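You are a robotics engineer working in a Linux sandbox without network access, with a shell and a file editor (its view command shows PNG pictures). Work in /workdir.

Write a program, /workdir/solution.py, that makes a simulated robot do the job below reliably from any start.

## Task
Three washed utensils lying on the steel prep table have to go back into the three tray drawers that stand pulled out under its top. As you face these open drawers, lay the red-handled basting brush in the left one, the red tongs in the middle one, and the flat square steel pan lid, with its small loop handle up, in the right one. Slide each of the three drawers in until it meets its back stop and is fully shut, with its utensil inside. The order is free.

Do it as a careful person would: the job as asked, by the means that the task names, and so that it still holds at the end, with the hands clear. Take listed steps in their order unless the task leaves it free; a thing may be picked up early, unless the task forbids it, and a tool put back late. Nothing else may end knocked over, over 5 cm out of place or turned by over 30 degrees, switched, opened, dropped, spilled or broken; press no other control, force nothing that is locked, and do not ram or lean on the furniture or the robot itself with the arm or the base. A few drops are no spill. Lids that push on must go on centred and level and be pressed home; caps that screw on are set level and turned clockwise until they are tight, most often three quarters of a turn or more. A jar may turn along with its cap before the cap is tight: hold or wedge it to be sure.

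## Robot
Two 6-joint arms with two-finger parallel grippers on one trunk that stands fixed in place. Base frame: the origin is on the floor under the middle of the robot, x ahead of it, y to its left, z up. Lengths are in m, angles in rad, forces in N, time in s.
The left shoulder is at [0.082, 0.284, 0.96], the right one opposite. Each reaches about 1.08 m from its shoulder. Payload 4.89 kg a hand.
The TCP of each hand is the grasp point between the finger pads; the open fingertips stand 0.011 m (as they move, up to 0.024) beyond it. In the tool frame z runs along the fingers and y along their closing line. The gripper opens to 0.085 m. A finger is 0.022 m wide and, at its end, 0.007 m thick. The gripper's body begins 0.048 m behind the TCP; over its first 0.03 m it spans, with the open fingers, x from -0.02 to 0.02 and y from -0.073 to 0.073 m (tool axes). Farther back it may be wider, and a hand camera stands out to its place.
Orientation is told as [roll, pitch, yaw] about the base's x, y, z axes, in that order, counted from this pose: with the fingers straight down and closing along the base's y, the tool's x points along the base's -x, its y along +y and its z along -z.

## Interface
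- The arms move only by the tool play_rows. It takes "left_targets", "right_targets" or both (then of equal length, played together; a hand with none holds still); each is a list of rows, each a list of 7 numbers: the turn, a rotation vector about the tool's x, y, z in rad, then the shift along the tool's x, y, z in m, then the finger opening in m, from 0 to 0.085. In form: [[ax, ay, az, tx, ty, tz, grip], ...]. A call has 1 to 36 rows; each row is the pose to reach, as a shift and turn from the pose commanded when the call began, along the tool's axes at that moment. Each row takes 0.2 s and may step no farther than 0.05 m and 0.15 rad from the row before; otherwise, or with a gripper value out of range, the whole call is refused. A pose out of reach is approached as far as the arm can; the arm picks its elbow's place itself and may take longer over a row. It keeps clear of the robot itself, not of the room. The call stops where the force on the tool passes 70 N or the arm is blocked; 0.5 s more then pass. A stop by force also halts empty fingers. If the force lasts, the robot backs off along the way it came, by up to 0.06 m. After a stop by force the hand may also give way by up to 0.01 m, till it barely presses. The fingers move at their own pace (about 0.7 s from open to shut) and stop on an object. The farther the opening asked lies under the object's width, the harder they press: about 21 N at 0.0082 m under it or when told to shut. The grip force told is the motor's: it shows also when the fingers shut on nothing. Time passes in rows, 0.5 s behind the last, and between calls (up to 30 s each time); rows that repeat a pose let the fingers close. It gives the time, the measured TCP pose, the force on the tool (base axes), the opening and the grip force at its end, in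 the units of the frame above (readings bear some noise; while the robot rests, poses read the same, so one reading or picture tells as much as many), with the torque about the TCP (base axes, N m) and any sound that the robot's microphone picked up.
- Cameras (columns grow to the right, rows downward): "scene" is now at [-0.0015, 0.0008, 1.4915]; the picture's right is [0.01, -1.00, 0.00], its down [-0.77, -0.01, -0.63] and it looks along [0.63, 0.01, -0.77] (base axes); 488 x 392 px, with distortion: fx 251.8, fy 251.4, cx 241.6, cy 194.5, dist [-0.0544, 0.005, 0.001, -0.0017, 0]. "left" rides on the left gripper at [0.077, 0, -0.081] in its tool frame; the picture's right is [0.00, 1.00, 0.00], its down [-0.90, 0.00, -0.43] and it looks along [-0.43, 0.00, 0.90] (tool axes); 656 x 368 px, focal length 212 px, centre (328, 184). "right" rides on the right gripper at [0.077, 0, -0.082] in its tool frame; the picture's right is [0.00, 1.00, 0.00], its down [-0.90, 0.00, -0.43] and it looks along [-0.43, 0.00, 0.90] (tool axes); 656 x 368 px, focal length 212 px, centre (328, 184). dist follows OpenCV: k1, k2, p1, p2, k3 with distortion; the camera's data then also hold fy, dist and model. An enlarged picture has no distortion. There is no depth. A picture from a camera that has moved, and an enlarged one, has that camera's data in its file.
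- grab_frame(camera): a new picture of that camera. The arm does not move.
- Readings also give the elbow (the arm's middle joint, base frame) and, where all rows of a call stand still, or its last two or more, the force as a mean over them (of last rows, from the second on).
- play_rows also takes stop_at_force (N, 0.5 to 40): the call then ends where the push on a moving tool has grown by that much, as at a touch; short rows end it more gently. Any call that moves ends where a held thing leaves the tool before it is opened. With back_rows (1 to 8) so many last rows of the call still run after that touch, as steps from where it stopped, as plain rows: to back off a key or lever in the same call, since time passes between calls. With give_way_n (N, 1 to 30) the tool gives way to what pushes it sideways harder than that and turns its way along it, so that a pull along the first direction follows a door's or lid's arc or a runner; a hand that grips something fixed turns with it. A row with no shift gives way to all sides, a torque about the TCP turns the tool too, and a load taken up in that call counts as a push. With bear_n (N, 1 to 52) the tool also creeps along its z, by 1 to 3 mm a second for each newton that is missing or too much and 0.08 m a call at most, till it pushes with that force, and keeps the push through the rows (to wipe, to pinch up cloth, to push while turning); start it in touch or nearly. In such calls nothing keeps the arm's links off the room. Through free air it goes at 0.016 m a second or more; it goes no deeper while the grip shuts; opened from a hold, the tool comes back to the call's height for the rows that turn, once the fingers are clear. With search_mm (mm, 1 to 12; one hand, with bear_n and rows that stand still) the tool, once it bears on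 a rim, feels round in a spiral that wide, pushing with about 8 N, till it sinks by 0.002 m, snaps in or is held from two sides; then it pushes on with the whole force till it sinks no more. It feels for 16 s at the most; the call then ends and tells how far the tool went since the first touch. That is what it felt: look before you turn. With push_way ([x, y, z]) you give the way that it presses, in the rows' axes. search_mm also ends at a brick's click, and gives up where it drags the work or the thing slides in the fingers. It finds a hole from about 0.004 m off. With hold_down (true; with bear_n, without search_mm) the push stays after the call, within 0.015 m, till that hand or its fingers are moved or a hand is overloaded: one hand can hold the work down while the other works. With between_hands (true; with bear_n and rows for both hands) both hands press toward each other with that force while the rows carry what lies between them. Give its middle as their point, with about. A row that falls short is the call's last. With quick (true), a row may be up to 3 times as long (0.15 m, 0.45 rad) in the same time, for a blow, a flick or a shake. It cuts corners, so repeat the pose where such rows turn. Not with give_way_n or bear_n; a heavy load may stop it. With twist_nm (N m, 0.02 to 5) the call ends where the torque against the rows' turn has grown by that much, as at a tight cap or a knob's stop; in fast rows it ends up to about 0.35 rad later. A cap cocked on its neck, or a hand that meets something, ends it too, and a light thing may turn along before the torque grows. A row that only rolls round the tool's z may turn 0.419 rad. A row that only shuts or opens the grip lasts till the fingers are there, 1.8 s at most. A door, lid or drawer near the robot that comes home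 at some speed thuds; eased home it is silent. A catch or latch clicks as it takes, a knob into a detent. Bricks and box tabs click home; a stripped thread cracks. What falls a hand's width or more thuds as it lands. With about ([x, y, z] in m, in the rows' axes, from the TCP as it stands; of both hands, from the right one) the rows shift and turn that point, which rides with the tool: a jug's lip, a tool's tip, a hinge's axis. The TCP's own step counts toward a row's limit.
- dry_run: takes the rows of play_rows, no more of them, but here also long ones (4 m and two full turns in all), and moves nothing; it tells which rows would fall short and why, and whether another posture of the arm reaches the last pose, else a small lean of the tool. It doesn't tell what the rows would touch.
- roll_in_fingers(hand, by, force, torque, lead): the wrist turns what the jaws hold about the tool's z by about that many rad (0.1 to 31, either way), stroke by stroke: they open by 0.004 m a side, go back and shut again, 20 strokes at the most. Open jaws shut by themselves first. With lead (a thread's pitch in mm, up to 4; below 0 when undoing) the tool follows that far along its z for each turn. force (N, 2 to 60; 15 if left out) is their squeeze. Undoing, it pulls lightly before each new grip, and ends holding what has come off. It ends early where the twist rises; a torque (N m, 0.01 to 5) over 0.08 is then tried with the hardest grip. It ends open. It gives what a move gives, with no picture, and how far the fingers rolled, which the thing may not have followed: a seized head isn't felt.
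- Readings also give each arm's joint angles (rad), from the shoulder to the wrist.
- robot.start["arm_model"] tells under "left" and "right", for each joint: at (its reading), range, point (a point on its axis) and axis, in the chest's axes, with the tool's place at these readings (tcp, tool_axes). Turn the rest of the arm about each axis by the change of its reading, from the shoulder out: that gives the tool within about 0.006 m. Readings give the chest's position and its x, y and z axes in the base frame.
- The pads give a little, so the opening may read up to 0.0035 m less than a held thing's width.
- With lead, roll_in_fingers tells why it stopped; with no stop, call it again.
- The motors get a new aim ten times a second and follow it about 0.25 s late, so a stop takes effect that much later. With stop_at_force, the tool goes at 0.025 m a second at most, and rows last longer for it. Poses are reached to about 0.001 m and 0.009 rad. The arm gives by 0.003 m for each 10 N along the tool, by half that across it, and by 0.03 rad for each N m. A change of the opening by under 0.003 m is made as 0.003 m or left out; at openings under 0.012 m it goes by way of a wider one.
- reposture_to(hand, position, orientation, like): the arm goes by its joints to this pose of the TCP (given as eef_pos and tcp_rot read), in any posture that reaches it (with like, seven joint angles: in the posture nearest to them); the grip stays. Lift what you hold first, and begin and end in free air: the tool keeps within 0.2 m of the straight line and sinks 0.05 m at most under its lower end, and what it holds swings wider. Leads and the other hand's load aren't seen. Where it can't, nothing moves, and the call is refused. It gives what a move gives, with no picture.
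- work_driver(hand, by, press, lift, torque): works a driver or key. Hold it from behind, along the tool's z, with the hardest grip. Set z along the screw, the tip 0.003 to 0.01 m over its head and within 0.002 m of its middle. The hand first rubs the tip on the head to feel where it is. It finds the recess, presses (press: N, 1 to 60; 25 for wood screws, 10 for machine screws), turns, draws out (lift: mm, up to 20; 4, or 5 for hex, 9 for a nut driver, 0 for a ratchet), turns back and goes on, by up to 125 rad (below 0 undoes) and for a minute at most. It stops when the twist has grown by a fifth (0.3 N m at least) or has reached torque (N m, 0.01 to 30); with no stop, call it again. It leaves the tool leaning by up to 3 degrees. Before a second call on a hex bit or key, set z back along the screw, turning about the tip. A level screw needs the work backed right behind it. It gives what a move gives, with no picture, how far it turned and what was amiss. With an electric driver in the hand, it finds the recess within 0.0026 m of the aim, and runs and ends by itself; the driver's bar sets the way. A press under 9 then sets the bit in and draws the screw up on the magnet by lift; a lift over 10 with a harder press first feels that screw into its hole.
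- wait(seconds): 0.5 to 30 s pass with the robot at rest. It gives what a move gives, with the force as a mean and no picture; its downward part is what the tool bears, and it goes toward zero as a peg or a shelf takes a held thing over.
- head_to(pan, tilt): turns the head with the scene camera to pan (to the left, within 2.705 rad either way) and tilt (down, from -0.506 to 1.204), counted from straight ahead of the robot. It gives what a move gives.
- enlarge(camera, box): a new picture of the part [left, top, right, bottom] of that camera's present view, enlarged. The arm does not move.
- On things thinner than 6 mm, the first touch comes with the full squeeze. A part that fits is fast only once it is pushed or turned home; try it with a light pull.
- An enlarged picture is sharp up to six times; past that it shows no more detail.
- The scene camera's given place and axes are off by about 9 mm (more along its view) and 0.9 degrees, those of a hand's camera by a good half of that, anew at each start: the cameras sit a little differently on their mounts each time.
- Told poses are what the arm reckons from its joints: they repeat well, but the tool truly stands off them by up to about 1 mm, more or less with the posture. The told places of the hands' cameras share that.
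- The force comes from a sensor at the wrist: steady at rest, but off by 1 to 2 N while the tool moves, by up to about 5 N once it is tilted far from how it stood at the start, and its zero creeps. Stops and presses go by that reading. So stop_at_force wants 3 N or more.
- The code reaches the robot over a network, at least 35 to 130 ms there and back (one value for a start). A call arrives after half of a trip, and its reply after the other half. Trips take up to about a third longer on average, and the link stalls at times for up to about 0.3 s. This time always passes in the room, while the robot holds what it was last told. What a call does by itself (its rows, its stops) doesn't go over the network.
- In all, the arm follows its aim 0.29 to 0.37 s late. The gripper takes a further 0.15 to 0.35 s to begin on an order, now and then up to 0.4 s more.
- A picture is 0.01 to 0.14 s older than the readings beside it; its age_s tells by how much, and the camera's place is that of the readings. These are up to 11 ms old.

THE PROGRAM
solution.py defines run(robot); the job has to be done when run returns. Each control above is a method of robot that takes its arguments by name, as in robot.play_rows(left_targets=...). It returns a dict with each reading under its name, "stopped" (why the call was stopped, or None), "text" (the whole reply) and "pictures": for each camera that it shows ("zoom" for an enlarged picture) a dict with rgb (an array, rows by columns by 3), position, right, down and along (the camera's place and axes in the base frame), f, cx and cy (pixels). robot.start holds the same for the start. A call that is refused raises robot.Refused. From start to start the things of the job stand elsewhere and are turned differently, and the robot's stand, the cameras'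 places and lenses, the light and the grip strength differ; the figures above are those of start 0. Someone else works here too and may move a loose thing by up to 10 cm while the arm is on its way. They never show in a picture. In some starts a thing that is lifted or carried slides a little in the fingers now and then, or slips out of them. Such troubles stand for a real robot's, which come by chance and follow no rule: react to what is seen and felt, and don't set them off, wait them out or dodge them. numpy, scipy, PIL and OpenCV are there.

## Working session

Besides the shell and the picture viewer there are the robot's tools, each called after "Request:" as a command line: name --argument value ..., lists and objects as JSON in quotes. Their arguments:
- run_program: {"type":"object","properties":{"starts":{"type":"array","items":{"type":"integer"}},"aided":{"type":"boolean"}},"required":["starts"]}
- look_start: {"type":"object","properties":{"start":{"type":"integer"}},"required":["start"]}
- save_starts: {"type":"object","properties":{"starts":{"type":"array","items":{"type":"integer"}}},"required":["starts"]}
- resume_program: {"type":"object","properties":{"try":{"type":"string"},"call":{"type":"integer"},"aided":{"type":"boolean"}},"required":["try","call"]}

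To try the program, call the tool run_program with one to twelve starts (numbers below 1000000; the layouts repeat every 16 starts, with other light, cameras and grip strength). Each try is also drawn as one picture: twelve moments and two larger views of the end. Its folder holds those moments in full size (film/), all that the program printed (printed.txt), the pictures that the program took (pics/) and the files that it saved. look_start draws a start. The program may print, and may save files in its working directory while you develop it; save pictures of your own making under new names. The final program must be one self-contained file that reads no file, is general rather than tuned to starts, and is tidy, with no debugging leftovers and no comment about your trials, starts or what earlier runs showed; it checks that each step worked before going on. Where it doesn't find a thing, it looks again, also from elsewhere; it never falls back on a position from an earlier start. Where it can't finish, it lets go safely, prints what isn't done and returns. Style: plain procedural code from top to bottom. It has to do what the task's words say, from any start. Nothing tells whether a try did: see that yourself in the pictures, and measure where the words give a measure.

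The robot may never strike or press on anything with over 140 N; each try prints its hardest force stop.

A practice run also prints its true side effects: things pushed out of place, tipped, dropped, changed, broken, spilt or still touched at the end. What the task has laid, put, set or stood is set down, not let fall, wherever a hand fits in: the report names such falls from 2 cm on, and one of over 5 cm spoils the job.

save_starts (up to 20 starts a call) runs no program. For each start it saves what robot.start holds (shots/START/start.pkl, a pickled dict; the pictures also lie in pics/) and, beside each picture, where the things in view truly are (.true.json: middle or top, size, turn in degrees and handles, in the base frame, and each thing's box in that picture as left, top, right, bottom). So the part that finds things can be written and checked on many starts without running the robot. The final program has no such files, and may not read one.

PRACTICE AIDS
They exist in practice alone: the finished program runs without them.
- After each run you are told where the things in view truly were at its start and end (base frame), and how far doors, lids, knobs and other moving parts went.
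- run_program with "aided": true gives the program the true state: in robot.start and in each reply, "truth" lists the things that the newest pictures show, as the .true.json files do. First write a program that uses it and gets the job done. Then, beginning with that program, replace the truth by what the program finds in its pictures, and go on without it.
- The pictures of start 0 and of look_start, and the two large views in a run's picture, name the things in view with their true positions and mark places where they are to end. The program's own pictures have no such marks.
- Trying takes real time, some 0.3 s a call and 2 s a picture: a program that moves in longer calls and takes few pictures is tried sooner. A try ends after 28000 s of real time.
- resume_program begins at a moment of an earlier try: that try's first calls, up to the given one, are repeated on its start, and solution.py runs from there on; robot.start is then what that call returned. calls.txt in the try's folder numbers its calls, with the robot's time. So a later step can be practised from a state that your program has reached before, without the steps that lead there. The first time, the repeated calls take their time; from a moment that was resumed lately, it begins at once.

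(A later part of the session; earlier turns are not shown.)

```bash
cd /workdir; cat src/b_plan.py
```

```text
# ---------------------------------------------------------------- clearance


def place_balls(balls, place):
    """The balls of a thing that lies at place = [x, y, z, yaw]."""
    return np.c_[balls[:, :3] @ turn_z(place[3]).T + place[:3], balls[:, 3]]


def drawer_solids(job, drawer, solids):
    x, y = -job["out"][drawer], DRAWER_Y[drawer]
    return [np.add(solid, [x, x, y, y, 0, 0, 0]) for solid in solids]


def obstacles(job, but=None, supports=True):
    """All solids, without the thing `but`; without the table top and tray floors unless `supports`."""
    solids = FIXTURES + ([TABLE_SOLID] if supports else [])
    for drawer in DRAWER_Y:
        parts = DRAWER_SOLIDS + DRAWER_CONTENTS[drawer] + ([TRAY_SOLID] if supports else [])
        solids += drawer_solids(job, drawer, parts)
    for name, place in job["places"].items():
        if name != but:
            solids += [(x, x, y, y, z, z, r) for x, y, z, r in place_balls(THINGS[name]["balls"], place)]
    return np.array(solids)


def gap_to(solids, centres, radii, enough=0.05):
    """The least distance of each set of balls to the solids, counted up to `enough`."""
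    gaps = np.full(centres.shape[:-1], enough)
    flat = centres.reshape(-1, 3)
    reach = enough + np.max(radii) + solids[:, 6:]
    near = np.all((solids[:, 0:6:2] - reach < flat.max(0)) & (solids[:, 1:6:2] + reach > flat.min(0)), 1)
    x, y, z = np.moveaxis(centres, -1, 0).astype(np.float32, order="C")
    for x0, x1, y0, y1, z0, z1, r in solids[near].astype(np.float32):
        square = (x - x.clip(x0, x1)) ** 2 + (y - y.clip(y0, y1)) ** 2 + (z - z.clip(z0, z1)) ** 2
        gaps = np.minimum(gaps, np.sqrt(square) - r - radii)
    return gaps.min(-1)


def carried(poses, balls):
    """Where the centres of balls given in the tool frame are at these poses."""
    return poses[..., None, :3] + balls[:, :3] @ np.swapaxes(axes_of(poses), -1, -2)


def clearance(job, hand, poses, balls, solids):
    """The clearance of the arm and of the balls that ride on its hand; -1 where out of reach."""
    reached, _, arm = solve_arm(job["table"], hand, poses)
    gaps = np.full(reached.shape, -1.0)
    if reached.any():
        gaps[reached] = np.minimum(gap_to(solids, carried(poses[reached], balls), balls[:, 3]),
                                   gap_to(solids, arm[reached], ARM_RADIUS) - 0.005)
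    return gaps


def unwind(job, hand, poses):
    """The same poses with the yaw wound as the arm's last joint has to take it."""
    poses = np.array(poses, float)
    sign = 1 if hand == "left" else -1
    last = solve_arm(job["table"], hand, poses)[1]
    poses[..., 3] = sign * last + wrap(poses[..., 3] - sign * last)
    return poses


def sample_path(points, step=0.015, turn=0.08):
    """Poses along straight lines through the points, without the first."""
    poses = []
        count = int(max(np.linalg.norm(b[:3] - a[:3]) / step, np.linalg.norm(b[3:] - a[3:]) / turn)) + 1
        poses.append(np.linspace(a, b, count + 1)[1:])
    return np.vstack(poses)


def path_clearance(job, hand, points, balls, solids):
    return clearance(job, hand, sample_path(points), balls, solids).min()


def find_way(job, hand, start, goal, balls, solids):
    """A clear way between two poses: straight, or round through the air in front of the table.

    The clearance that is asked for grows from what the two ends have to 25 mm. Gives the way's
    least clearance and its points, or None.
    """
    ends = np.array([start, goal])
    end_gaps = np.maximum(clearance(job, hand, ends, balls, solids), -0.02)
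    ways = [[start, goal]]
    for back, rise in itertools.product((-0.1, -0.14, -0.2, -0.28, -0.38), (0, 0.03, 0.07, 0.14, 0.22)):
        height = max(min(start[2], goal[2]), TOP_Z + 0.04) + rise
        first, second = start.copy(), goal.copy()
        for point in (first, second):
            point[0], point[2] = min(point[0], back), max(point[2], height)
        lifted = np.r_[start[:2], first[2], start[3:]]
        over = np.r_[goal[:2], second[2], goal[3:]]
        drawn = np.r_[first[:2], start[2:]]
        upright = [np.r_[point[:4], 0, 0] for point in (first, second)]
        ways += [[start, first, second, goal], [start, lifted, first, second, over, goal],
                 [start, first, np.r_[first[:3], second[3:]], second, goal],
                 [start, first, np.r_[second[:3], first[3:]], second, goal], [start, drawn, first, second, over, goal]]
        if job["holding"][hand] is None:
            ways += [[start, first, *upright, second, goal], [start, *upright, goal]]
    best = None
    for number, way in enumerate(ways):
        poses = sample_path(way)
        gaps = clearance(job, hand, poses, balls, solids)
        apart = np.linalg.norm((poses[:, None] - ends) * [1, 1, 1, 0.1, 0.1, 0.1], axis=2)
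        lack = np.max(np.minimum(0.025, np.min(end_gaps + 0.1 * apart, 1)) - gaps)
        if gaps.min() > min(0.003, end_gaps.min() - 0.004) and (not best or lack + 1e-4 * number < best[0]):
            best = (lack + 1e-4 * number, gaps.min(), way)
        if best and best[0] < 0.002 + 1e-4 * number:
            break
    return best and best[1:]


# ---------------------------------------------------------------- planning a pick and a lay


def backed_off(poses, distance):
    """The poses drawn back along the fingers."""
    poses = np.array(poses, float)
    poses[..., :3] -= distance * axes_of(poses)[..., 2]
    return poses


def raised(poses, height):
    return np.asarray(poses) + [0, 0, height, 0, 0, 0]


def shunned(job, poses):
    """A cost for poses like those at which a move has failed."""
    scale = [0.02, 0.04, 0.03, 0.25, 0.25, 0.25]
    return sum(3 * np.exp(-np.sum(((poses - pose) / scale) ** 2, -1)) for pose in job["failed"])


def grasp_options(job, name, hand):
    """Clear grasps of the thing where it lies, the most comfortable first."""
    thing, place = THINGS[name], job["places"][name]
    rolls = np.radians(np.arange(-thing["max_roll"], thing["max_roll"] + 1, 7.5))
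    options = np.array(list(itertools.product(
        thing["spots"], (0, np.pi), np.radians([0, 12, -12, 24, -24]), rolls, np.radians(np.arange(-50, 51, 5)))))
    spot, flip, skew, roll, pitch = options.T
    zero = np.zeros(len(options))
    poses = np.c_[place[:3] + np.c_[spot, zero, zero + thing["grip_z"]] @ turn_z(place[3]).T,
                  place[3] + flip + skew, roll, pitch]
    along = axes_of(poses)[..., 2]
    corners = np.vstack([finger_corners(thing["opening"]), finger_corners(thing["width"][0])])
    sink = carried(poses, corners)[..., 2].min(1) - place[2] - thing["reach_to"]
    poses[:, :3] += along * np.minimum(sink / -along[:, 2], -0.008)[:, None]
    poses = unwind(job, hand, poses)
    balls = hand_balls(thing["opening"])
    track = np.stack([poses, backed_off(poses, 0.03), backed_off(poses, 0.07), backed_off(poses, LOOK_BACK),
                      raised(poses, 0.03)], 1)
    gap = np.minimum(clearance(job, hand, track, balls, obstacles(job, name, supports=False)).min(1),
                     clearance(job, hand, poses, balls[balls[:, 2] < -0.02], obstacles(job, name)))
    tilt = np.arccos(np.minimum(-along[:, 2], 1))
    cost = (tilt + 2 * np.maximum(tilt - 0.5, 0) + 2 * np.abs(skew) + 0.3 * np.abs(roll)
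            + 8 * np.abs(spot - thing["spots"][0]) + 50 * np.maximum(0.016 - gap, 0)
            + 0.05 * np.abs(poses[:, 3]) + shunned(job, poses))
    order = [i for i in np.argsort(cost) if gap[i] > 0.003 and tilt[i] < 0.92]
    return [dict(pose=poses[i], skew=skew[i], spot=spot[i], cost=cost[i]) for i in order]


def hold_of(name, hand_at, turn, origin):
    """How the hand at this pose holds a thing whose axes and origin are `turn` and `origin`.

    Gives the thing's frame and balls in the tool frame, and the hand's roll, pitch and height
    over the support with which the thing lies level.
    """
    axes = axes_of(hand_at)
    turn, origin = axes.T @ turn, (origin - hand_at[:3]) @ axes
    balls = THINGS[name]["held"]
    tilt = Rotation.from_matrix(turn.T @ FINGERS_DOWN).as_euler("ZXY")[1:] * [1, -1]
    return dict(turn=turn, origin=origin, balls=np.c_[balls[:, :3] @ turn.T + origin, balls[:, 3]],
                tilt=tilt, height=-origin @ turn[:, 2], yaw=hand_at[3])


def drawer_at(place):
    """The drawer in which a place is, or None for a place on the table."""
    return min(DRAWER_Y, key=lambda drawer: abs(DRAWER_Y[drawer] - place[1])) if place[2] < UNDER_Z else None


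def pose_grid(job, hand, xs, ys, z, tilt):
    yaws = np.radians(np.arange(-180, 180, 10))
    return unwind(job, hand, [[x, y, z, yaw, *tilt] for x, y, yaw in itertools.product(xs, ys, yaws)])


def carry_heights(hold, tilt):
    """The heights of the hand at which its load clears the drawers' contents, and the table."""
    hang = -carried(np.r_[0, 0, 0, 0, tilt], hold["balls"])[:, 2].min()
    return TRAY_Z + 0.048 + hang, max(FRONT_TOP_Z + 0.04 + hang, TOP_Z + 0.01 + hold["height"])


def loaded_balls(name, hold):
    return np.vstack([hand_balls(THINGS[name]["width"][1]), hold["balls"]])


def way_in(job, name, hand, hold, spots, spot_cost):
    """The best way through a drawer's opening to one of these spots.

    Gives the cost and the poses over the opening, under the table's edge, over the spot and on
    the spot, or None.
    """
    solids, loaded, tilt = obstacles(job, name), loaded_balls(name, hold), spots[0, 4:]
    level, high = carry_heights(hold, tilt)
    middle = DRAWER_Y[drawer_at(spots[0])]
    gates = pose_grid(job, hand, np.arange(-0.18, -0.05, 0.015), middle + np.arange(-0.09, 0.091, 0.03), level, tilt)
    shaft = np.stack([raised(gates, share * (high - level)) for share in np.linspace(0, 1, 6)], 1)
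    gate_gap = clearance(job, hand, shaft, loaded, solids).min(1)
    gates, gate_gap = gates[gate_gap > 0.008], gate_gap[gate_gap > 0.008]
    gate_cost = 60 * np.maximum(0.03 - gate_gap, 0) + 0.02 * np.abs(gates[:, 3] - hold["yaw"]) + shunned(job, gates)
    apart = np.abs(gates[:, None] - spots[None])
    cost = gate_cost[:, None] + spot_cost + apart[..., :2].sum(-1) + 0.15 * apart[..., 3]
    best = None
    for i, j in zip(*np.unravel_index(np.argsort(cost, None)[:40], cost.shape)):
        if best and best[0] <= cost[i, j]:
            break
        over = np.r_[spots[j, :2], level, spots[j, 3:]]
        gap = path_clearance(job, hand, [gates[i], over], loaded, solids)
        total = cost[i, j] + 60 * max(min(0.02, gate_gap[i]) - gap, 0)
        if gap > 0.008 and (not best or total < best[0]):
            best = (total, [raised(gates[i], high - level), gates[i], over, spots[j]])
    return best


def lay_plan(job, name, hand, hold):
    """The best way to a free part of the thing's own tray, as way_in gives it.

    A steeply tilted hand may be righted a little; the thing then levels out as it is set down.
    """
    thing = THINGS[name]
    sides = np.vstack([obstacles(job, name, supports=False), TABLE_SOLID])
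    xs, ys = np.arange(-0.16, -0.03, 0.02), DRAWER_Y[thing["drawer"]] + np.arange(-0.1, 0.101, 0.02)
    steepness, best = np.hypot(*hold["tilt"]), None
    for relief in np.radians([0, 8, 16, 24]):
        if relief > steepness or (best and best[0] < 3 * relief + 0.2):
            break
        tilt = hold["tilt"] * (1 - relief / max(steepness, 1e-6))
        spots = pose_grid(job, hand, xs, ys, TRAY_Z + hold["height"], tilt)
        lying, over = spots.copy(), spots.copy()
        lying[:, 4:], over[:, 2] = hold["tilt"], carry_heights(hold, tilt)[0]
        gap = np.minimum.reduce([clearance(job, hand, spots, hand_balls(thing["opening"]), sides),
                                 gap_to(sides, carried(lying, hold["balls"]), hold["balls"][:, 3]),
                                 clearance(job, hand, over, loaded_balls(name, hold), sides)])
        cost = 60 * np.maximum(0.03 - gap, 0) + 0.15 * np.abs(np.sin(2 * spots[:, 3])) + 3 * relief + shunned(job, spots)
        if name in job["fallen"]:
            apart = carried(lying, hold["origin"][None])[:, 0, :2] - job["fallen"][name][:2]
            cost += 80 * np.maximum(FRESH_SPOT - np.linalg.norm(apart, axis=1), 0)
        way = way_in(job, name, hand, hold, spots[gap > 0.008], cost[gap > 0.008]) if np.any(gap > 0.008) else None
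        if way and (not best or way[0] < best[0]):
            best = way
    return best


def pick_plan(job, name, hand):
    """The grasp that is best for picking the thing and for laying it, or None.

    `out` has the poses that take the thing off its support and out of a drawer, `lay` those of lay_plan.
    """
    place, best, tried = job["places"][name], None, set()
    for grasp in grasp_options(job, name, hand):
        pose = grasp["pose"]
        kind = tuple(np.round(pose[4:] / 0.15)) + (np.cos(pose[3] - place[3]) > 0,)
        if len(tried) >= (6 if best else 20) or (best and grasp["cost"] + 0.35 > best["total"]):
            break
        if kind in tried:
            continue
        tried.add(kind)
        squared = turn_z(place[3] + grasp["skew"])
        hold = hold_of(name, pose, squared, place[:3] + (turn_z(place[3]) - squared) @ [grasp["spot"], 0, 0])
        lay = lay_plan(job, name, hand, hold)
        if not lay:
            continue
        total, out, lay = grasp["cost"] + lay[0], [raised(pose, 0.02)], lay[1]
        if drawer_at(place):
            out = [np.r_[pose[:2], carry_heights(hold, pose[4:])[0], pose[3:]]]
            if path_clearance(job, hand, [out[0], lay[2]], loaded_balls(name, hold), obstacles(job, name)) > 0.008:
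                lay = lay[2:]
            elif way := way_in(job, name, hand, hold, pose[None], 0):
                total, out = total + way[0], way[1][2::-1]
            else:
                continue
        if not best or total < best["total"]:
            best = dict(grasp, hand=hand, hold=hold, out=out, lay=lay, total=total)
    return best


def view_pose(job, hand, target, distance, avoid=()):
    """A clear pose from which the hand's camera looks down at the target, above its fingers."""
    angles = np.radians(list(itertools.product(range(-75, 76, 15), [0], range(-10, 46, 5))))
    poses = np.c_[np.zeros((len(angles), 3)), angles]
    stretch = np.repeat([1, 0.85, 1.2], len(poses))
    poses = np.tile(poses, (3, 1))
    sight = np.array([-np.sin(SIGHT_ANGLE), 0, np.cos(SIGHT_ANGLE)])
    in_tool = CAMERA_AT + (stretch * distance)[:, None] * sight
    poses[:, :3] = target - np.einsum("nij,nj->ni", axes_of(poses), in_tool)
    gap = clearance(job, hand, poses, hand_balls(OPEN), obstacles(job))
    cost = 0.5 * np.abs(poses[:, 3]) + np.abs(poses[:, 5]) + 2 * np.abs(stretch - 1) + 40 * (0.05 - gap)
    for pose in avoid:
        cost += 2 * np.exp(-np.sum((poses[:, 3:] - pose[3:]) ** 2, 1) / 0.2)
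    best = np.argmin(cost)
    return poses[best] if gap[best] > 0.02 else None


def push_pose(front_x, y, yaw, pitch):
    """The pose at which the shut fingertips just touch a drawer's front, above its handle."""
    pose = np.array([0, 0, 0, yaw, 0, pitch])
    corners = carried(pose, finger_corners(0))
    pose[:3] = [front_x, y, PUSH_Z] - corners[np.argmax(corners[:, 0])]
    return pose


def push_plan(job, drawer):
    """The hand and the poses that push a drawer shut, leaning over more as it goes in; or None."""
    start = SHUT_FRONT_X - job["out"][drawer]
    fronts = np.linspace(start - 0.02, SHUT_FRONT_X - CREEP_LENGTH, 12)
    solids = obstacles(dict(job, out=dict(job["out"], **{drawer: -0.03}), places={}))
    best = None
    for hand, yaw, side, first, last in itertools.product(
            ("left", "right"), np.radians([0, 15, -15, 30, -30]), (0, 0.04, -0.04),
            np.radians([45, 30, 15, 5]), np.radians([60, 55])):
        pitches = np.interp(fronts, [-0.26, -0.06], [first, last])
        poses = np.array([push_pose(x, DRAWER_Y[drawer] + side, yaw, p) for x, p in zip(fronts, pitches)])
        track = np.vstack([raised(poses[0], 0.08), poses, poses[-1] + [CREEP_LENGTH, 0, 0, 0, 0, 0]])
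        gap = clearance(job, hand, track, hand_balls(0), solids).min()
        cost = abs(yaw) + 0.5 * (PUSH_PITCH - first) + (PUSH_PITCH - last) + 3 * abs(side) + 60 * max(0.012 - gap, 0)
        cost += 0.3 * abs(job["table"][1] + DRAWER_Y[drawer] - (0.3 if hand == "left" else -0.3))
        if gap > 0.003 and (not best or cost < best[0]):
            best = (cost, hand, poses)
    return best and best[1:]
```

```bash
cd /workdir; cat src/c_move.py; cat src/z_aided.py
```

```text
# ---------------------------------------------------------------- moving


def to_table(job, point):
    return (np.asarray(point) - [*job["table"][:2], 0]) @ turn_z(job["table"][2])


def hand_pose(job, hand):
    reading = job["reading"]
    turn = turn_z(-job["table"][2]) @ Rotation.from_euler("xyz", reading[hand + "_tcp_rot"]).as_matrix()
    angles = Rotation.from_matrix(turn).as_euler("ZXY") * [1, 1, -1]
    return unwind(job, hand, np.r_[to_table(job, reading[hand + "_eef_pos"]), angles])


def hand_force(job, hand):
    return np.array(job["reading"][hand + "_contact_force"]) @ turn_z(job["table"][2])


def grip_width(job, hand):
    return job["reading"][hand + "_gripper_width"]


def play(job, hand, rows, **options):
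    job["reading"] = job["robot"].play_rows(**{hand + "_targets": rows}, **options)
    return job["reading"]["stopped"]


def set_grip(job, hand, opening):
    job["grip"][hand] = opening
    play(job, hand, [[0, 0, 0, 0, 0, 0, opening]] * 3)


def move(job, hand, points, step=0.035, turn=0.12, **options):
    """Moves along straight lines through the poses; tells whether the hand got to the last."""
    poses = sample_path([hand_pose(job, hand), *points], step, turn)
    while len(poses):
        now = hand_pose(job, hand)
        axes = axes_of(now)
        turns = Rotation.from_matrix(axes.T @ axes_of(poses[:36])).as_rotvec()
        too_far = np.linalg.norm(turns, axis=1) > 1.7
        count = max(int(np.argmax(too_far)), 1) if too_far.any() else len(turns)
        rows = np.c_[turns[:count], (poses[:count, :3] - now[:3]) @ axes, np.full(count, job["grip"][hand])]
        stopped = play(job, hand, rows.tolist(), **options)
        now = hand_pose(job, hand)
        if (stopped or np.linalg.norm(now[:3] - poses[count - 1, :3]) > 0.014
                or np.abs(wrap(now[3:] - poses[count - 1, 3:])).max() > 0.05):
            return False
        poses = poses[count:]
    return True


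def travel(job, hand, goal, but=None):
    """Takes the hand, with what it holds, to the goal by a clear way; feels its way where that is narrow."""
    balls, held = hand_balls(max(job["grip"][hand], grip_width(job, hand))), job["holding"][hand]
    if held:
        balls = np.vstack([balls, held["balls"]])
    found = find_way(job, hand, hand_pose(job, hand), unwind(job, hand, goal), balls, obstacles(job, but))
    if not found:
        return False
    gap, way = found
    if gap < 0.012:
        return move(job, hand, way[1:], 0.005, 0.05, stop_at_force=TOUCH_ON_THE_WAY)
    return move(job, hand, way[1:], 0.02, 0.09) if held or gap < 0.02 else move(job, hand, way[1:], 0.04)


def park_pose(job, hand):
    return np.r_[to_table(job, PARK * [1, 1 if hand == "left" else -1, 1]), -job["table"][2], 0, 0]


def park(job, hand):
    goal = park_pose(job, hand)
    return np.linalg.norm(hand_pose(job, hand) - goal) < 0.03 or travel(job, hand, goal)


import pickle,builtins
def print(*a):
    with open('log.txt','a') as f: builtins.print(*a,file=f)
np.set_printoptions(precision=3,suppress=True,linewidth=200)
PUSH=True
def fp(p): return '[%.3f %.3f %.3f|%4.0f %3.0f %3.0f]'%(*p[:3],*np.degrees(p[3:]))
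NAMES={'basting brush':'brush','tongs':'tongs','sixth-size pan lid':'lid'}
def tplaces(job,r):
    o=np.array([*job['table'][:2],0]);P={}
    for t in r.get('truth',[]):
        n=NAMES.get(t['name'])
        if not n: continue
        y=np.radians(t['yaw'])
        c=np.array(t['handles'][0])+0.012*np.array([np.cos(y),np.sin(y),0]) if n=='tongs' else np.array(t['centre'])
        P[n]=np.r_[(c-o)[:2],t['foot_top_z'][0],y]; job['tilt'][n]=t.get('tilt')
    return P
def snap(job,tag,cam,box=None):
    r=job['robot'].enlarge(camera=cam,box=box) if box is not None else job['robot'].grab_frame(camera=cam)
    p=r['pictures']['zoom' if box is not None else cam]
    P=tplaces(job,r)
    job['data'].append(dict(tag=tag,cam=cam,zoom=box is not None,pic=p,truth=r.get('truth'),places=P,table=job['table'],grip=job['reading'].get(cam+'_gripper_width'),reading={k:v for k,v in job['reading'].items() if k not in('pictures','truth','text','arm_model')}))
    return P,p
def zoom(job,tag,pic,lo,hi):
    pts=np.array(list(itertools.product(*zip(lo,hi))))+[*job['table'][:2],0]-pic['position']
    z=pts@pic['along'];u=pic['cx']+pic['f']*(pts@pic['right'])/z;v=pic['cy']+pic['f']*(pts@pic['down'])/z
    box=[int(max(u.min(),0)),int(max(v.min(),0)),int(min(u.max(),487)),int(min(v.max(),391))]
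    return snap(job,tag,'scene',box)
def say(job,h,tag,ok=None):
    r=job['reading']
    print('%5.1f %-14s'%(r['t'],tag),fp(hand_pose(job,h)),'w%.4f f%.0f'%(grip_width(job,h),r[h+'_finger_force']),hand_force(job,h),ok,(r['stopped'] or '')[:150],[l for l in r['text'].split('\n') if l.startswith('heard') or 'out of reach' in l] or '')
def run(robot):
    t=[t for t in robot.start['truth'] if t['name']=='scoop drawer tray'][0]['top']
    job=dict(robot=robot,reading=robot.start,table=np.array([t[0]+0.03,t[1],0.0]),out={d:0.3 for d in DRAWER_Y},places={},holding=dict(left=None,right=None),grip=dict(left=OPEN,right=OPEN),data=[],tilt={})
    try: go(job,robot)
    finally: pickle.dump(job['data'],open('data.pkl','wb'))
def go(job,robot):
    for h in ('left','right'): move(job,h,[park_pose(job,h)],0.04)
    job['reading']=robot.head_to(pan=0,tilt=0.72)
    P,pic=snap(job,'scene','scene');job['places']=P
    zoom(job,'zoomL',pic,(-0.06,0.25,0.88),(0.32,0.78,0.91))
    zoom(job,'zoomR',pic,(-0.02,-0.78,0.88),(0.32,-0.25,0.91))
    for h in ('left','right'):
        v=view_pose(job,h,np.array([-0.14,DRAWER_Y[h],0.83]),0.42);ok=travel(job,h,v);say(job,h,'survey',ok);snap(job,'survey',h)
    for n,th in THINGS.items():
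      h=th['hand']
      for attempt in range(3):
        print('==',n,job['places'].get(n))
        if attempt: 
            set_grip(job,h,OPEN);park(job,h);job['places'].update(snap(job,'scene2','scene')[0]);print(job['places'],job['tilt'])
        for k in range(3):
            p=pick_plan(job,n,h)
            if not p: break
            old=job['places'][n]
            ok=travel(job,h,backed_off(p['pose'],0.12));say(job,h,'pre',ok)
            P,_=snap(job,'pre_'+n,h);job['places'].update(P)
            if np.abs(job['places'][n]-old).max()>0.005: print('MOVED at pre',old,job['places'][n]);continue
            job['grip'][h]=th['opening']
            ok=move(job,h,[backed_off(p['pose'],0.04)],0.02);say(job,h,'near',ok)
            P,_=snap(job,'near_'+n,h);job['places'].update(P)
            if np.abs(job['places'][n]-old).max()>0.005: print('MOVED at near',old,job['places'][n]);job['grip'][h]=OPEN;move(job,h,[backed_off(p['pose'],0.12)],0.02);continue
            break
        if not p: print('no plan');break
        ok=move(job,h,[p['pose']],0.005,stop_at_force=5);say(job,h,'down',ok)
        set_grip(job,h,0);say(job,h,'shut');job['holding'][h]=n
        ok=move(job,h,[raised(p['pose'],0.02)],0.007);say(job,h,'lift',ok)
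        print(snap(job,'lift_'+n,h)[0].get(n),job['tilt'])
        if ok: ok=travel(job,h,p['lay'][0],p['hold']['balls'],n);say(job,h,'over',ok)
        print(snap(job,'over_'+n,h)[0].get(n),job['tilt'])
        if not ok or grip_width(job,h)<th['width'][0]:
            print('LOST?',job['reading']['text'][-300:]);snap(job,'lost','scene');job['holding'][h]=None
            if grip_width(job,h)<0.002: move(job,h,[raised(hand_pose(job,h),0.04)]);continue
        ok=move(job,h,[p['lay'][1]],0.005,stop_at_force=8);say(job,h,'gate',ok)
        ok=move(job,h,[p['lay'][2]],0.01,0.07);say(job,h,'above',ok)
        print(snap(job,'above_'+n,h)[0].get(n),job['tilt'])
        ok=move(job,h,[raised(p['lay'][3],-0.006)],0.004,stop_at_force=6);say(job,h,'set %.4f'%(hand_pose(job,h)[2]-p['lay'][3][2]),ok)
        print(snap(job,'set_'+n,h)[0].get(n),job['tilt'])
        set_grip(job,h,th['opening']);job['holding'][h]=None;say(job,h,'open')
        ok=move(job,h,[backed_off(hand_pose(job,h),0.04)],0.01)
        job['places'].pop(n)
        job['grip'][h]=th['opening']
        ok=travel(job,h,p['lay'][0]);say(job,h,'out',ok);job['grip'][h]=OPEN
        v=view_pose(job,h,np.r_[p['lay'][3][:2],TRAY_Z],0.36);ok=travel(job,h,v);say(job,h,'check',ok)
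        print('IN',snap(job,'check_'+n,h)[0].get(n),job['tilt'])
        break
      if n!='brush': park(job,h)
    job['places']={}
    P,pic=snap(job,'scene_in','scene')
    for d in ('right','left','middle') if PUSH else ():
        pl=push_plan(job,d)
        if not pl: print('no push plan',d);continue
        h,poses=pl
        park(job,'left' if h=='right' else 'right')
        set_grip(job,h,0)
        ok=travel(job,h,raised(poses[0],0.08));say(job,h,'pre push '+d,ok)
        ok=move(job,h,[poses[0]],0.015);say(job,h,'front',ok)
        for k in (4,8,12):
            ok=move(job,h,list(poses[max(k-4,1):k]),0.008);say(job,h,'push',ok)
        f0=-hand_force(job,h)[0]
        for k in range(14):
            a=axes_of(hand_pose(job,h))
            play(job,h,[[0,0,0,*(np.array([0.001*j,0,0])@a),0] for j in (1,2)]);say(job,h,'creep')
            if -hand_force(job,h)[0]>f0+12: break
        job['out'][d]=0
        ok=move(job,h,[hand_pose(job,h)-[0.08,0,0,0,0,0]],0.02);say(job,h,'back',ok)
        snap(job,'shut_'+d,h)
    park(job,'left');park(job,'right');snap(job,'scene_end','scene')
```

```bash
cd /workdir; cat src/d_see.py
```

```text
# ---------------------------------------------------------------- seeing
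# A picture is redrawn as a chart, as if seen from straight above, and templates are matched on it.
# Shade marks [x, y, z, 1 or 0] tell where a feature (red, cream or fine detail) is and where it is
# not; edge marks are [x, y, z, direction].


def marks(start, end, count, value):
    return np.c_[np.linspace(start, end, count), np.full(count, value)]


def edge(start, end, count):
    return marks(start, end, count, np.arctan2(end[1] - start[1], end[0] - start[0]))


def both_sides(*rows):
    return np.vstack([*rows, np.vstack(rows) * [1, -1, 1, 1]])


def tongs_marks(places, aside, value):
    return np.array([[x, 0.0173 + 0.113 * x + aside, 0.016, value] for x in places])


OPEN_FRONT_X = SHUT_FRONT_X - DRAWER_OUT
DRAWER_EDGES = both_sides(
    edge([OPEN_FRONT_X - 0.001, 0.02, FRONT_TOP_Z], [OPEN_FRONT_X - 0.001, 0.2, FRONT_TOP_Z], 6),
    edge([OPEN_FRONT_X + 0.012, 0.02, FRONT_TOP_Z], [OPEN_FRONT_X + 0.012, 0.2, FRONT_TOP_Z], 6),
    edge([OPEN_FRONT_X - 0.037, 0.012, 0.76], [OPEN_FRONT_X - 0.037, 0.05, 0.76], 3),
    edge([OPEN_FRONT_X - 0.026, 0.068, 0.76], [OPEN_FRONT_X - 0.018, 0.068, 0.76], 2),
    edge([OPEN_FRONT_X + 0.03, 0.2065, RIM_Z], [-0.03, 0.2065, RIM_Z], 12))
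TABLE_EDGES = np.vstack([DRAWER_EDGES + [0, y, 0, 0] for y in DRAWER_Y.values()] + [
    edge([0, -0.9, TOP_Z - 0.001], [0, TABLE_LEFT - 0.01, TOP_Z - 0.001], 60),
    edge([0, -0.65, UNDER_Z], [0, TABLE_LEFT - 0.01, UNDER_Z], 30),
    edge([0.01, TABLE_LEFT, TOP_Z], [0.2, TABLE_LEFT, TOP_Z], 12)])

BRUSH_RED = both_sides(
    marks([-0.03, 0.004, 0.007], [-0.1, 0.004, 0.006], 5, 1), marks([-0.015, 0.004, 0.008], [0.037, 0.004, 0.009], 4, 1),
    marks([-0.115, 0.003, 0.006], [-0.11, 0.003, 0.006], 2, 1), marks([0.045, 0.003, 0.009], [0.05, 0.003, 0.009], 2, 1),
    marks([-0.111, 0.021, 0.007], [0.04, 0.021, 0.007], 7, 0), marks([-0.123, 0.003, 0.006], [-0.137, 0.003, 0.006], 3, 0),
    marks([0.057, 0.003, 0.012], [0.063, 0.003, 0.012], 2, 0), marks([0.08, 0.004, 0.012], [0.115, 0.012, 0.012], 3, 0))
BRUSH_CREAM = both_sides(
    marks([0.082, 0.005, 0.012], [0.115, 0.005, 0.012], 3, 1), marks([0.082, 0.016, 0.012], [0.115, 0.016, 0.012], 3, 1),
    marks([0.07, 0.005, 0.014], [0.07, 0.016, 0.014], 2, 0), marks([0.082, 0.034, 0.007], [0.115, 0.034, 0.007], 3, 0),
    marks([0.13, 0.005, 0.007], [0.13, 0.016, 0.007], 2, 0))
BRUSH_EDGES = both_sides(
    edge([0.058, 0.022, 0.012], [0.115, 0.022, 0.012], 6), edge([0.12, 0.004, 0.012], [0.12, 0.016, 0.012], 3),
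    edge([0.077, 0.004, 0.014], [0.077, 0.016, 0.014], 3))
TONGS_RED = both_sides(
    tongs_marks([0.025, -0.083, -0.078, -0.062, -0.046, -0.03, -0.012, 0.006, 0.045, 0.051], 0, 1),
    tongs_marks([0.099, 0.105, 0.122, 0.14, 0.149], 0, 1), marks([-0.118, 0.005, 0.02], [-0.105, 0.005, 0.024], 2, 1),
    tongs_marks([-0.132, -0.092, 0.061, 0.074, 0.088, 0.163, 0.172], 0, 0),
    tongs_marks(np.linspace(-0.12, 0.14, 8), 0.02, 0), tongs_marks(np.linspace(0.03, 0.14, 4), -0.021, 0))
SHUT_TONGS_RED = both_sides(
    marks([-0.082, 0.006, 0.016], [0.051, 0.005, 0.016], 10, 1), marks([0.1, 0.003, 0.016], [0.148, 0.001, 0.016], 4, 1),
    marks([-0.118, 0.005, 0.02], [-0.105, 0.005, 0.024], 2, 1), marks([-0.132, 0.003, 0.016], [-0.092, 0.006, 0.02], 2, 0),
    marks([0.062, 0.004, 0.016], [0.088, 0.003, 0.016], 3, 0), marks([0.163, 0.001, 0.016], [0.175, 0.001, 0.016], 2, 0),
    marks([-0.12, 0.018, 0.016], [0.14, 0.018, 0.016], 9, 0))
LID_DETAIL = np.vstack([
    marks([0, 0, 0.031], [0.027, 0, 0.031], 5, 1), marks([-0.007, 0, 0.031], [-0.027, 0, 0.031], 4, 1),
    marks([-0.035, 0, 0.008], [-0.034, 0, 0.024], 3, 1), marks([0.035, 0, 0.008], [0.034, 0, 0.024], 3, 1),
    marks([-0.048, 0, 0.022], [-0.072, 0, 0.022], 4, 0), marks([0.048, 0, 0.022], [0.072, 0, 0.022], 4, 0),
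    both_sides(marks([-0.06, 0.05, 0.004], [0.06, 0.05, 0.004], 5, 0),
               marks([-0.016, 0.022, 0.031], [0.016, 0.022, 0.031], 3, 0),
               marks([-0.065, 0.022, 0.004], [0.065, 0.022, 0.004], 2, 0))])
LID_EDGES = both_sides(
    edge([-0.07, 0.081, 0.002], [0.07, 0.081, 0.002], 12), edge([0.088, 0.005, 0.002], [0.088, 0.063, 0.002], 6),
    edge([-0.088, 0.005, 0.002], [-0.088, 0.063, 0.002], 6))

# A template is a list of (feature, marks, weight). Its very first mark is the one that is tried
# on every spot where that feature shows.
TEMPLATES = {
    "brush": [("red", BRUSH_RED, 0.65), ("cream", BRUSH_CREAM, 0.2), ("edges", BRUSH_EDGES, 0.2)],
    "tongs": [("red", TONGS_RED, 1.0)],
    "lid": [("detail", LID_DETAIL, 0.55), ("edges", LID_EDGES, 0.55)],
}
HELD_TEMPLATES = dict(TEMPLATES, tongs=[("red", SHUT_TONGS_RED, 1.0)])


def blur(image, sigma):
    if np.iscomplexobj(image):
        return blur(image.real, sigma) + 1j * blur(image.imag, sigma)
    return cv2.GaussianBlur(np.ascontiguousarray(image, np.float32), (0, 0), sigma)


def free_of_fingers(picture, lens, opening):
    """1 where a hand camera's picture shows the room, 0 where it shows the hand."""
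    free = np.ones(picture["rgb"].shape[:2], np.uint8)
    half, tip = opening / 2, tip_length(opening)
    for side in (1, -1):
        outline = [(half - 0.002, tip + 0.003), (half + 0.01, tip + 0.003), (half + 0.016, tip - 0.03),
                   (half + 0.03, tip - 0.04), (0.075, -0.06), (0.004, -0.06), (half - 0.002, tip - 0.04)]
        corners = np.array([[x, side * y, z] for x in (-0.013, 0.016) for y, z in outline])
        pixels = (corners - CAMERA_AT) @ CAMERA_AXES.T @ lens.T
        pixels = np.round(pixels[:, :2] / pixels[:, 2:]).astype(np.int32).reshape(2, -1, 2)
        for part in ([0, 1, 2, 6], [2, 3, 4, 5, 6]):
            cv2.fillConvexPoly(free, cv2.convexHull(pixels[:, part].reshape(-1, 2)), 0)
    free[int(0.88 * len(free)):] = 0
    return free


def view_of(picture, frame, opening=None):
    """A picture without distortion, with its camera in the frame whose pose in the base frame is given."""
    lens = np.array([[picture["f"], 0, picture["cx"]], [0, picture.get("fy", picture["f"]), picture["cy"]], [0, 0, 1]])
    rgb = picture["rgb"].astype(np.float32) / 255
    if "dist" in picture:
        rgb = cv2.undistort(rgb, lens, np.asarray(picture["dist"], float))
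    free = np.ones(rgb.shape[:2], np.uint8) if opening is None else free_of_fingers(picture, lens, opening)
    turn = Rotation.from_euler("ZXY", frame[3:]).as_matrix()
    axes = np.array([picture["right"], picture["down"], picture["along"]]) @ turn
    return dict(rgb=rgb, free=free, projection=lens @ axes, eye=(picture["position"] - frame[:3]) @ turn)


def chart_of(view, z, area, cell=0.001):
    """The features of a view on the level z, over the area (x0, x1, y0, y1)."""
    corner = np.array([area[0], area[2], z])
    size = (int((area[1] - area[0]) / cell), int((area[3] - area[2]) / cell))
    mapping = view["projection"] @ np.c_[np.eye(3)[:, :2] * cell, corner - view["eye"]]
    flags = cv2.INTER_LINEAR | cv2.WARP_INVERSE_MAP
    rgb = cv2.warpPerspective(view["rgb"], mapping, size, flags=flags, borderMode=cv2.BORDER_REPLICATE)
    free = cv2.warpPerspective(view["free"], mapping, size, flags=flags)
    ahead = mapping[2, 0] * np.arange(size[0]) + mapping[2, 1] * np.arange(size[1])[:, None] + mapping[2, 2] > 0
    seen = cv2.erode(free * ahead, np.ones((5, 5), np.uint8), borderValue=0).astype(np.float32)
    red, green, blue = np.moveaxis(rgb, -1, 0)
    redness = (red - np.maximum(green, blue) - 0.7 * np.abs(green - blue)) / (red + 0.1)
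    down, right = np.gradient(blur(np.log(rgb.mean(2) + 0.15), 0.9))
    slope = right + 1j * down
    slope = (slope - blur(slope, 2.5)) * seen
    energy = blur(np.abs(slope) ** 2, 2)
    grain = np.median(energy[seen > 0]) + 1e-6 if seen.any() else 1
    edges = -blur(slope ** 2, 1) / (blur(energy, 3) + 2 * grain)
    features = dict(red=blur(np.clip(redness / 0.5, 0, 1), 1.5), edges=edges,
                    cream=blur(4 * (np.minimum(red, green) - 0.85 * blue), 1.5), detail=np.tanh(np.sqrt(energy) / 0.04))
    return dict(eye=view["eye"], corner=corner, cell=cell, seen=seen, features=features)


def softened(chart, sigma):
    features = {name: blur(values, sigma) for name, values in chart["features"].items()}
    features["edges"] *= np.sqrt(1 + sigma)
    return dict(chart, features=features)


def cells_under(chart, points, poses):
    """The chart's cells on which the points of a template show, for poses [x, y, z, yaw, roll, pitch]."""
    turns = Rotation.from_euler("ZXY", poses[:, 3:]).as_matrix()
    rays = points[:, :3] @ np.swapaxes(turns, 1, 2) + (poses[:, None, :3] - chart["eye"])
    spots = rays[..., :2] * ((chart["corner"][2] - chart["eye"][2]) / rays[..., 2:])
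    cells = np.rint((spots + chart["eye"][:2] - chart["corner"][:2]) / chart["cell"]).astype(int)
    rows, columns = chart["seen"].shape
    return cells[..., 1].clip(0, rows - 1), cells[..., 0].clip(0, columns - 1)


def edge_match(chart, edges, poses):
    """How well the chart's edges lie along these; 0 for none, about 1 for all."""
    found = chart["features"]["edges"][cells_under(chart, edges, poses)]
    return np.tanh((found * np.exp(-2j * edges[:, 3]) * np.exp(-2j * poses[:, 3:4])).real).mean(1)


def shade_match(chart, feature, shades, poses):
    """The correlation of a feature with the shades, lowered where a part of them is hidden."""
    cells = cells_under(chart, shades, poses)
    seen, found, wanted = chart["seen"][cells], chart["features"][feature][cells], shades[:, 3]
    weight = seen / (seen.sum(1, keepdims=True) + 1e-6)
    found, wanted = (values - np.sum(weight * values, 1, keepdims=True) for values in (found, wanted))
    spread = np.sqrt((np.sum(weight * found ** 2, 1) + 0.01) * (np.sum(weight * wanted ** 2, 1) + 0.01))
    return np.sum(weight * found * wanted, 1) / spread * np.sqrt(seen.mean(1))


def match(chart, template, poses):
    return sum(weight * (edge_match(chart, points, poses) if feature == "edges"
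                         else shade_match(chart, feature, points, poses)) for feature, points, weight in template)


def climb(score, pose, steps, halvings):
    """Betters a pose by steps in all directions, which get shorter; gives it and its score."""
    moves = np.array(list(itertools.product(*[(0, -step, step) if step else (0,) for step in steps])))
    for _ in range(halvings + 1):
        for _ in range(8):
            scores = score(pose + moves)
            best = np.argmax(scores)
            pose = pose + moves[best]
            if best == 0:
                break
        moves = moves / 2
    return pose, scores[best]


def distinct_best(poses, scores, count, apart):
    """The best poses that differ from each other by more than `apart` in some coordinate."""
    poses, chosen = poses[np.argsort(-scores)[:3000]], []
    while len(poses) and len(chosen) < count:
        chosen.append(poses[0])
        poses = poses[np.any(np.abs(poses - poses[0]) > apart, 1)]
    return chosen


def search(chart, name, support, allowed):
    """The best pose of a thing that lies flat at this height, and its score."""
    template, soft = TEMPLATES[name], softened(chart, 2.5)
    feature, first = soft["features"][template[0][0]], template[0][1][0, :3]
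    rows, columns = np.nonzero(((feature - blur(feature, 20)) * chart["seen"])[::5, ::5] > 0.08)
    rays = np.c_[columns, rows, 0 * rows] * 5 * chart["cell"] + chart["corner"] - chart["eye"]
    spots = chart["eye"] + rays * (support + first[2] - chart["eye"][2]) / rays[:, 2:]
    poses = np.vstack([np.c_[spots - turn_z(yaw) @ first, np.tile([yaw, 0, 0], (len(spots), 1))]
                       for yaw in np.arange(0, THINGS[name]["period"], np.radians(6))])
    poses = poses[allowed(poses)]
    if not len(poses):
        return None, 0
    scores = np.concatenate([match(soft, template[:1], part) for part in np.array_split(poses, len(poses) // 20000 + 1)])
    poses = poses[np.argsort(-scores)[:8000]]
    fits = []
    for pose in distinct_best(poses, match(soft, template, poses), 16, [0.012, 0.012, 1, 0.2, 1, 1]):
        pose = climb(lambda p: match(soft, template, p), pose, [0.004, 0.004, 0, 0.05, 0, 0], 1)[0]
        fits.append(climb(lambda p: match(chart, template, p), pose, [0.002, 0.002, 0, 0.02, 0, 0], 1))
    pose = max(fits, key=lambda fit: fit[1])[0]
    return climb(lambda p: match(chart, template, p) - 100 * (p[:, 2] - support) ** 2,
                 pose, [0.003, 0.003, 0.004, 0.01, 0, 0], 2)


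def hold_in_view(view, name, hand_at, hold):
    """How far a held thing is seen to have slid and tipped in the fingers, and by how much that fits better."""
    axes = axes_of(hand_at)
    turn, origin = axes @ hold["turn"], hand_at[:3] + axes @ hold["origin"]
    pads = hand_at[:3] + 0.012 * axes[:, 2]
    chart = softened(chart_of(view, pads[2], np.add(np.repeat(pads[:2], 2), [-0.22, 0.22, -0.22, 0.22])), 1)
    changes = np.array(list(itertools.product(
        np.arange(-0.07, 0.0701, 0.0025), (-0.004, -0.002, 0, 0.002, 0.004), (-0.004, 0, 0.004, 0.008),
        np.arange(-0.48, 0.481, 0.04))))
    tips = Rotation.from_rotvec(changes[:, 3:] * turn[:, 1])
    origins = pads + tips.apply(origin - pads + changes[:, :3] * [1, 1, -1] @ turn.T)
    poses = np.c_[origins, (tips * Rotation.from_matrix(turn)).as_euler("ZXY")]
    scores = match(chart, HELD_TEMPLATES[name], poses)
    best = np.argmax(scores)
    still = np.all(np.abs(changes[:, [0, 3]]) < [0.011, 0.09], 1)
    return changes[best], scores[best], scores[still].max(), poses[best]


# ---------------------------------------------------------------- finding the table


def table_in_head_picture(picture):
    """The table's pose as the head's camera has it, with all six coordinates free; and its score."""
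    chart = chart_of(view_of(picture, np.zeros(6)), UNDER_Z, (0.2, 1.5, -1.4, 1.3), 0.003)
    pivot = np.array([-0.12, 0, UNDER_Z])
    edges, soft = TABLE_EDGES - [*pivot, 0], softened(chart, 2.5)
    poses = np.array(list(itertools.product(
        np.arange(0.4, 1.05, 0.01), np.arange(-0.45, 0.45, 0.015), [UNDER_Z], np.arange(-0.24, 0.25, 0.02), [0], [0])))
    scores = np.concatenate([edge_match(soft, edges[::2], part) for part in np.array_split(poses, 10)])
    fits = []
    for pose in distinct_best(poses, scores, 6, [0.015, 0.03, 1, 0.05, 1, 1]):
        def score(level):
            return lambda p: edge_match(level, edges, p) - 0.004 * np.sum(((p - pose)[:, [2, 4, 5]] / 0.016) ** 2, 1)
        better = climb(score(softened(chart, 1)), pose, [0.006, 0.006, 0.006, 0.008, 0.012, 0.008], 0)[0]
        fits.append(climb(score(chart), better, [0.003, 0.003, 0.003, 0.004, 0.006, 0.004], 1))
    pose, quality = max(fits, key=lambda fit: fit[1])
    pose[:3] -= Rotation.from_euler("ZXY", pose[3:]).apply(pivot)
    return pose, quality


def table_in_hand_pictures(pictures, guess):
    """The table's x, y and yaw from the hands' pictures of the drawers, and the score."""
    area = (guess[0] - 0.45, guess[0] + 0.3, guess[1] - 1.0, guess[1] + 0.9)
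    charts = [chart_of(view_of(picture, np.zeros(6), OPEN), UNDER_Z, area, 0.0015) for picture in pictures]

    def score(levels):
        return lambda poses: sum(edge_match(chart, TABLE_EDGES, poses) for chart in levels)

    shifts = np.arange(-0.06, 0.061, 0.004)
    poses = np.array(list(itertools.product(shifts, shifts, [0], np.arange(-0.04, 0.041, 0.008), [0], [0])))
    poses += [guess[0], guess[1], 0, guess[2], 0, 0]
    pose = poses[np.argmax(score([softened(chart, 2.5) for chart in charts])(poses))]
    pose, quality = climb(score([softened(chart, 1.5) for chart in charts]), pose, [0.002, 0.002, 0, 0.004, 0, 0], 2)
    return pose[[0, 1, 3]], quality
```

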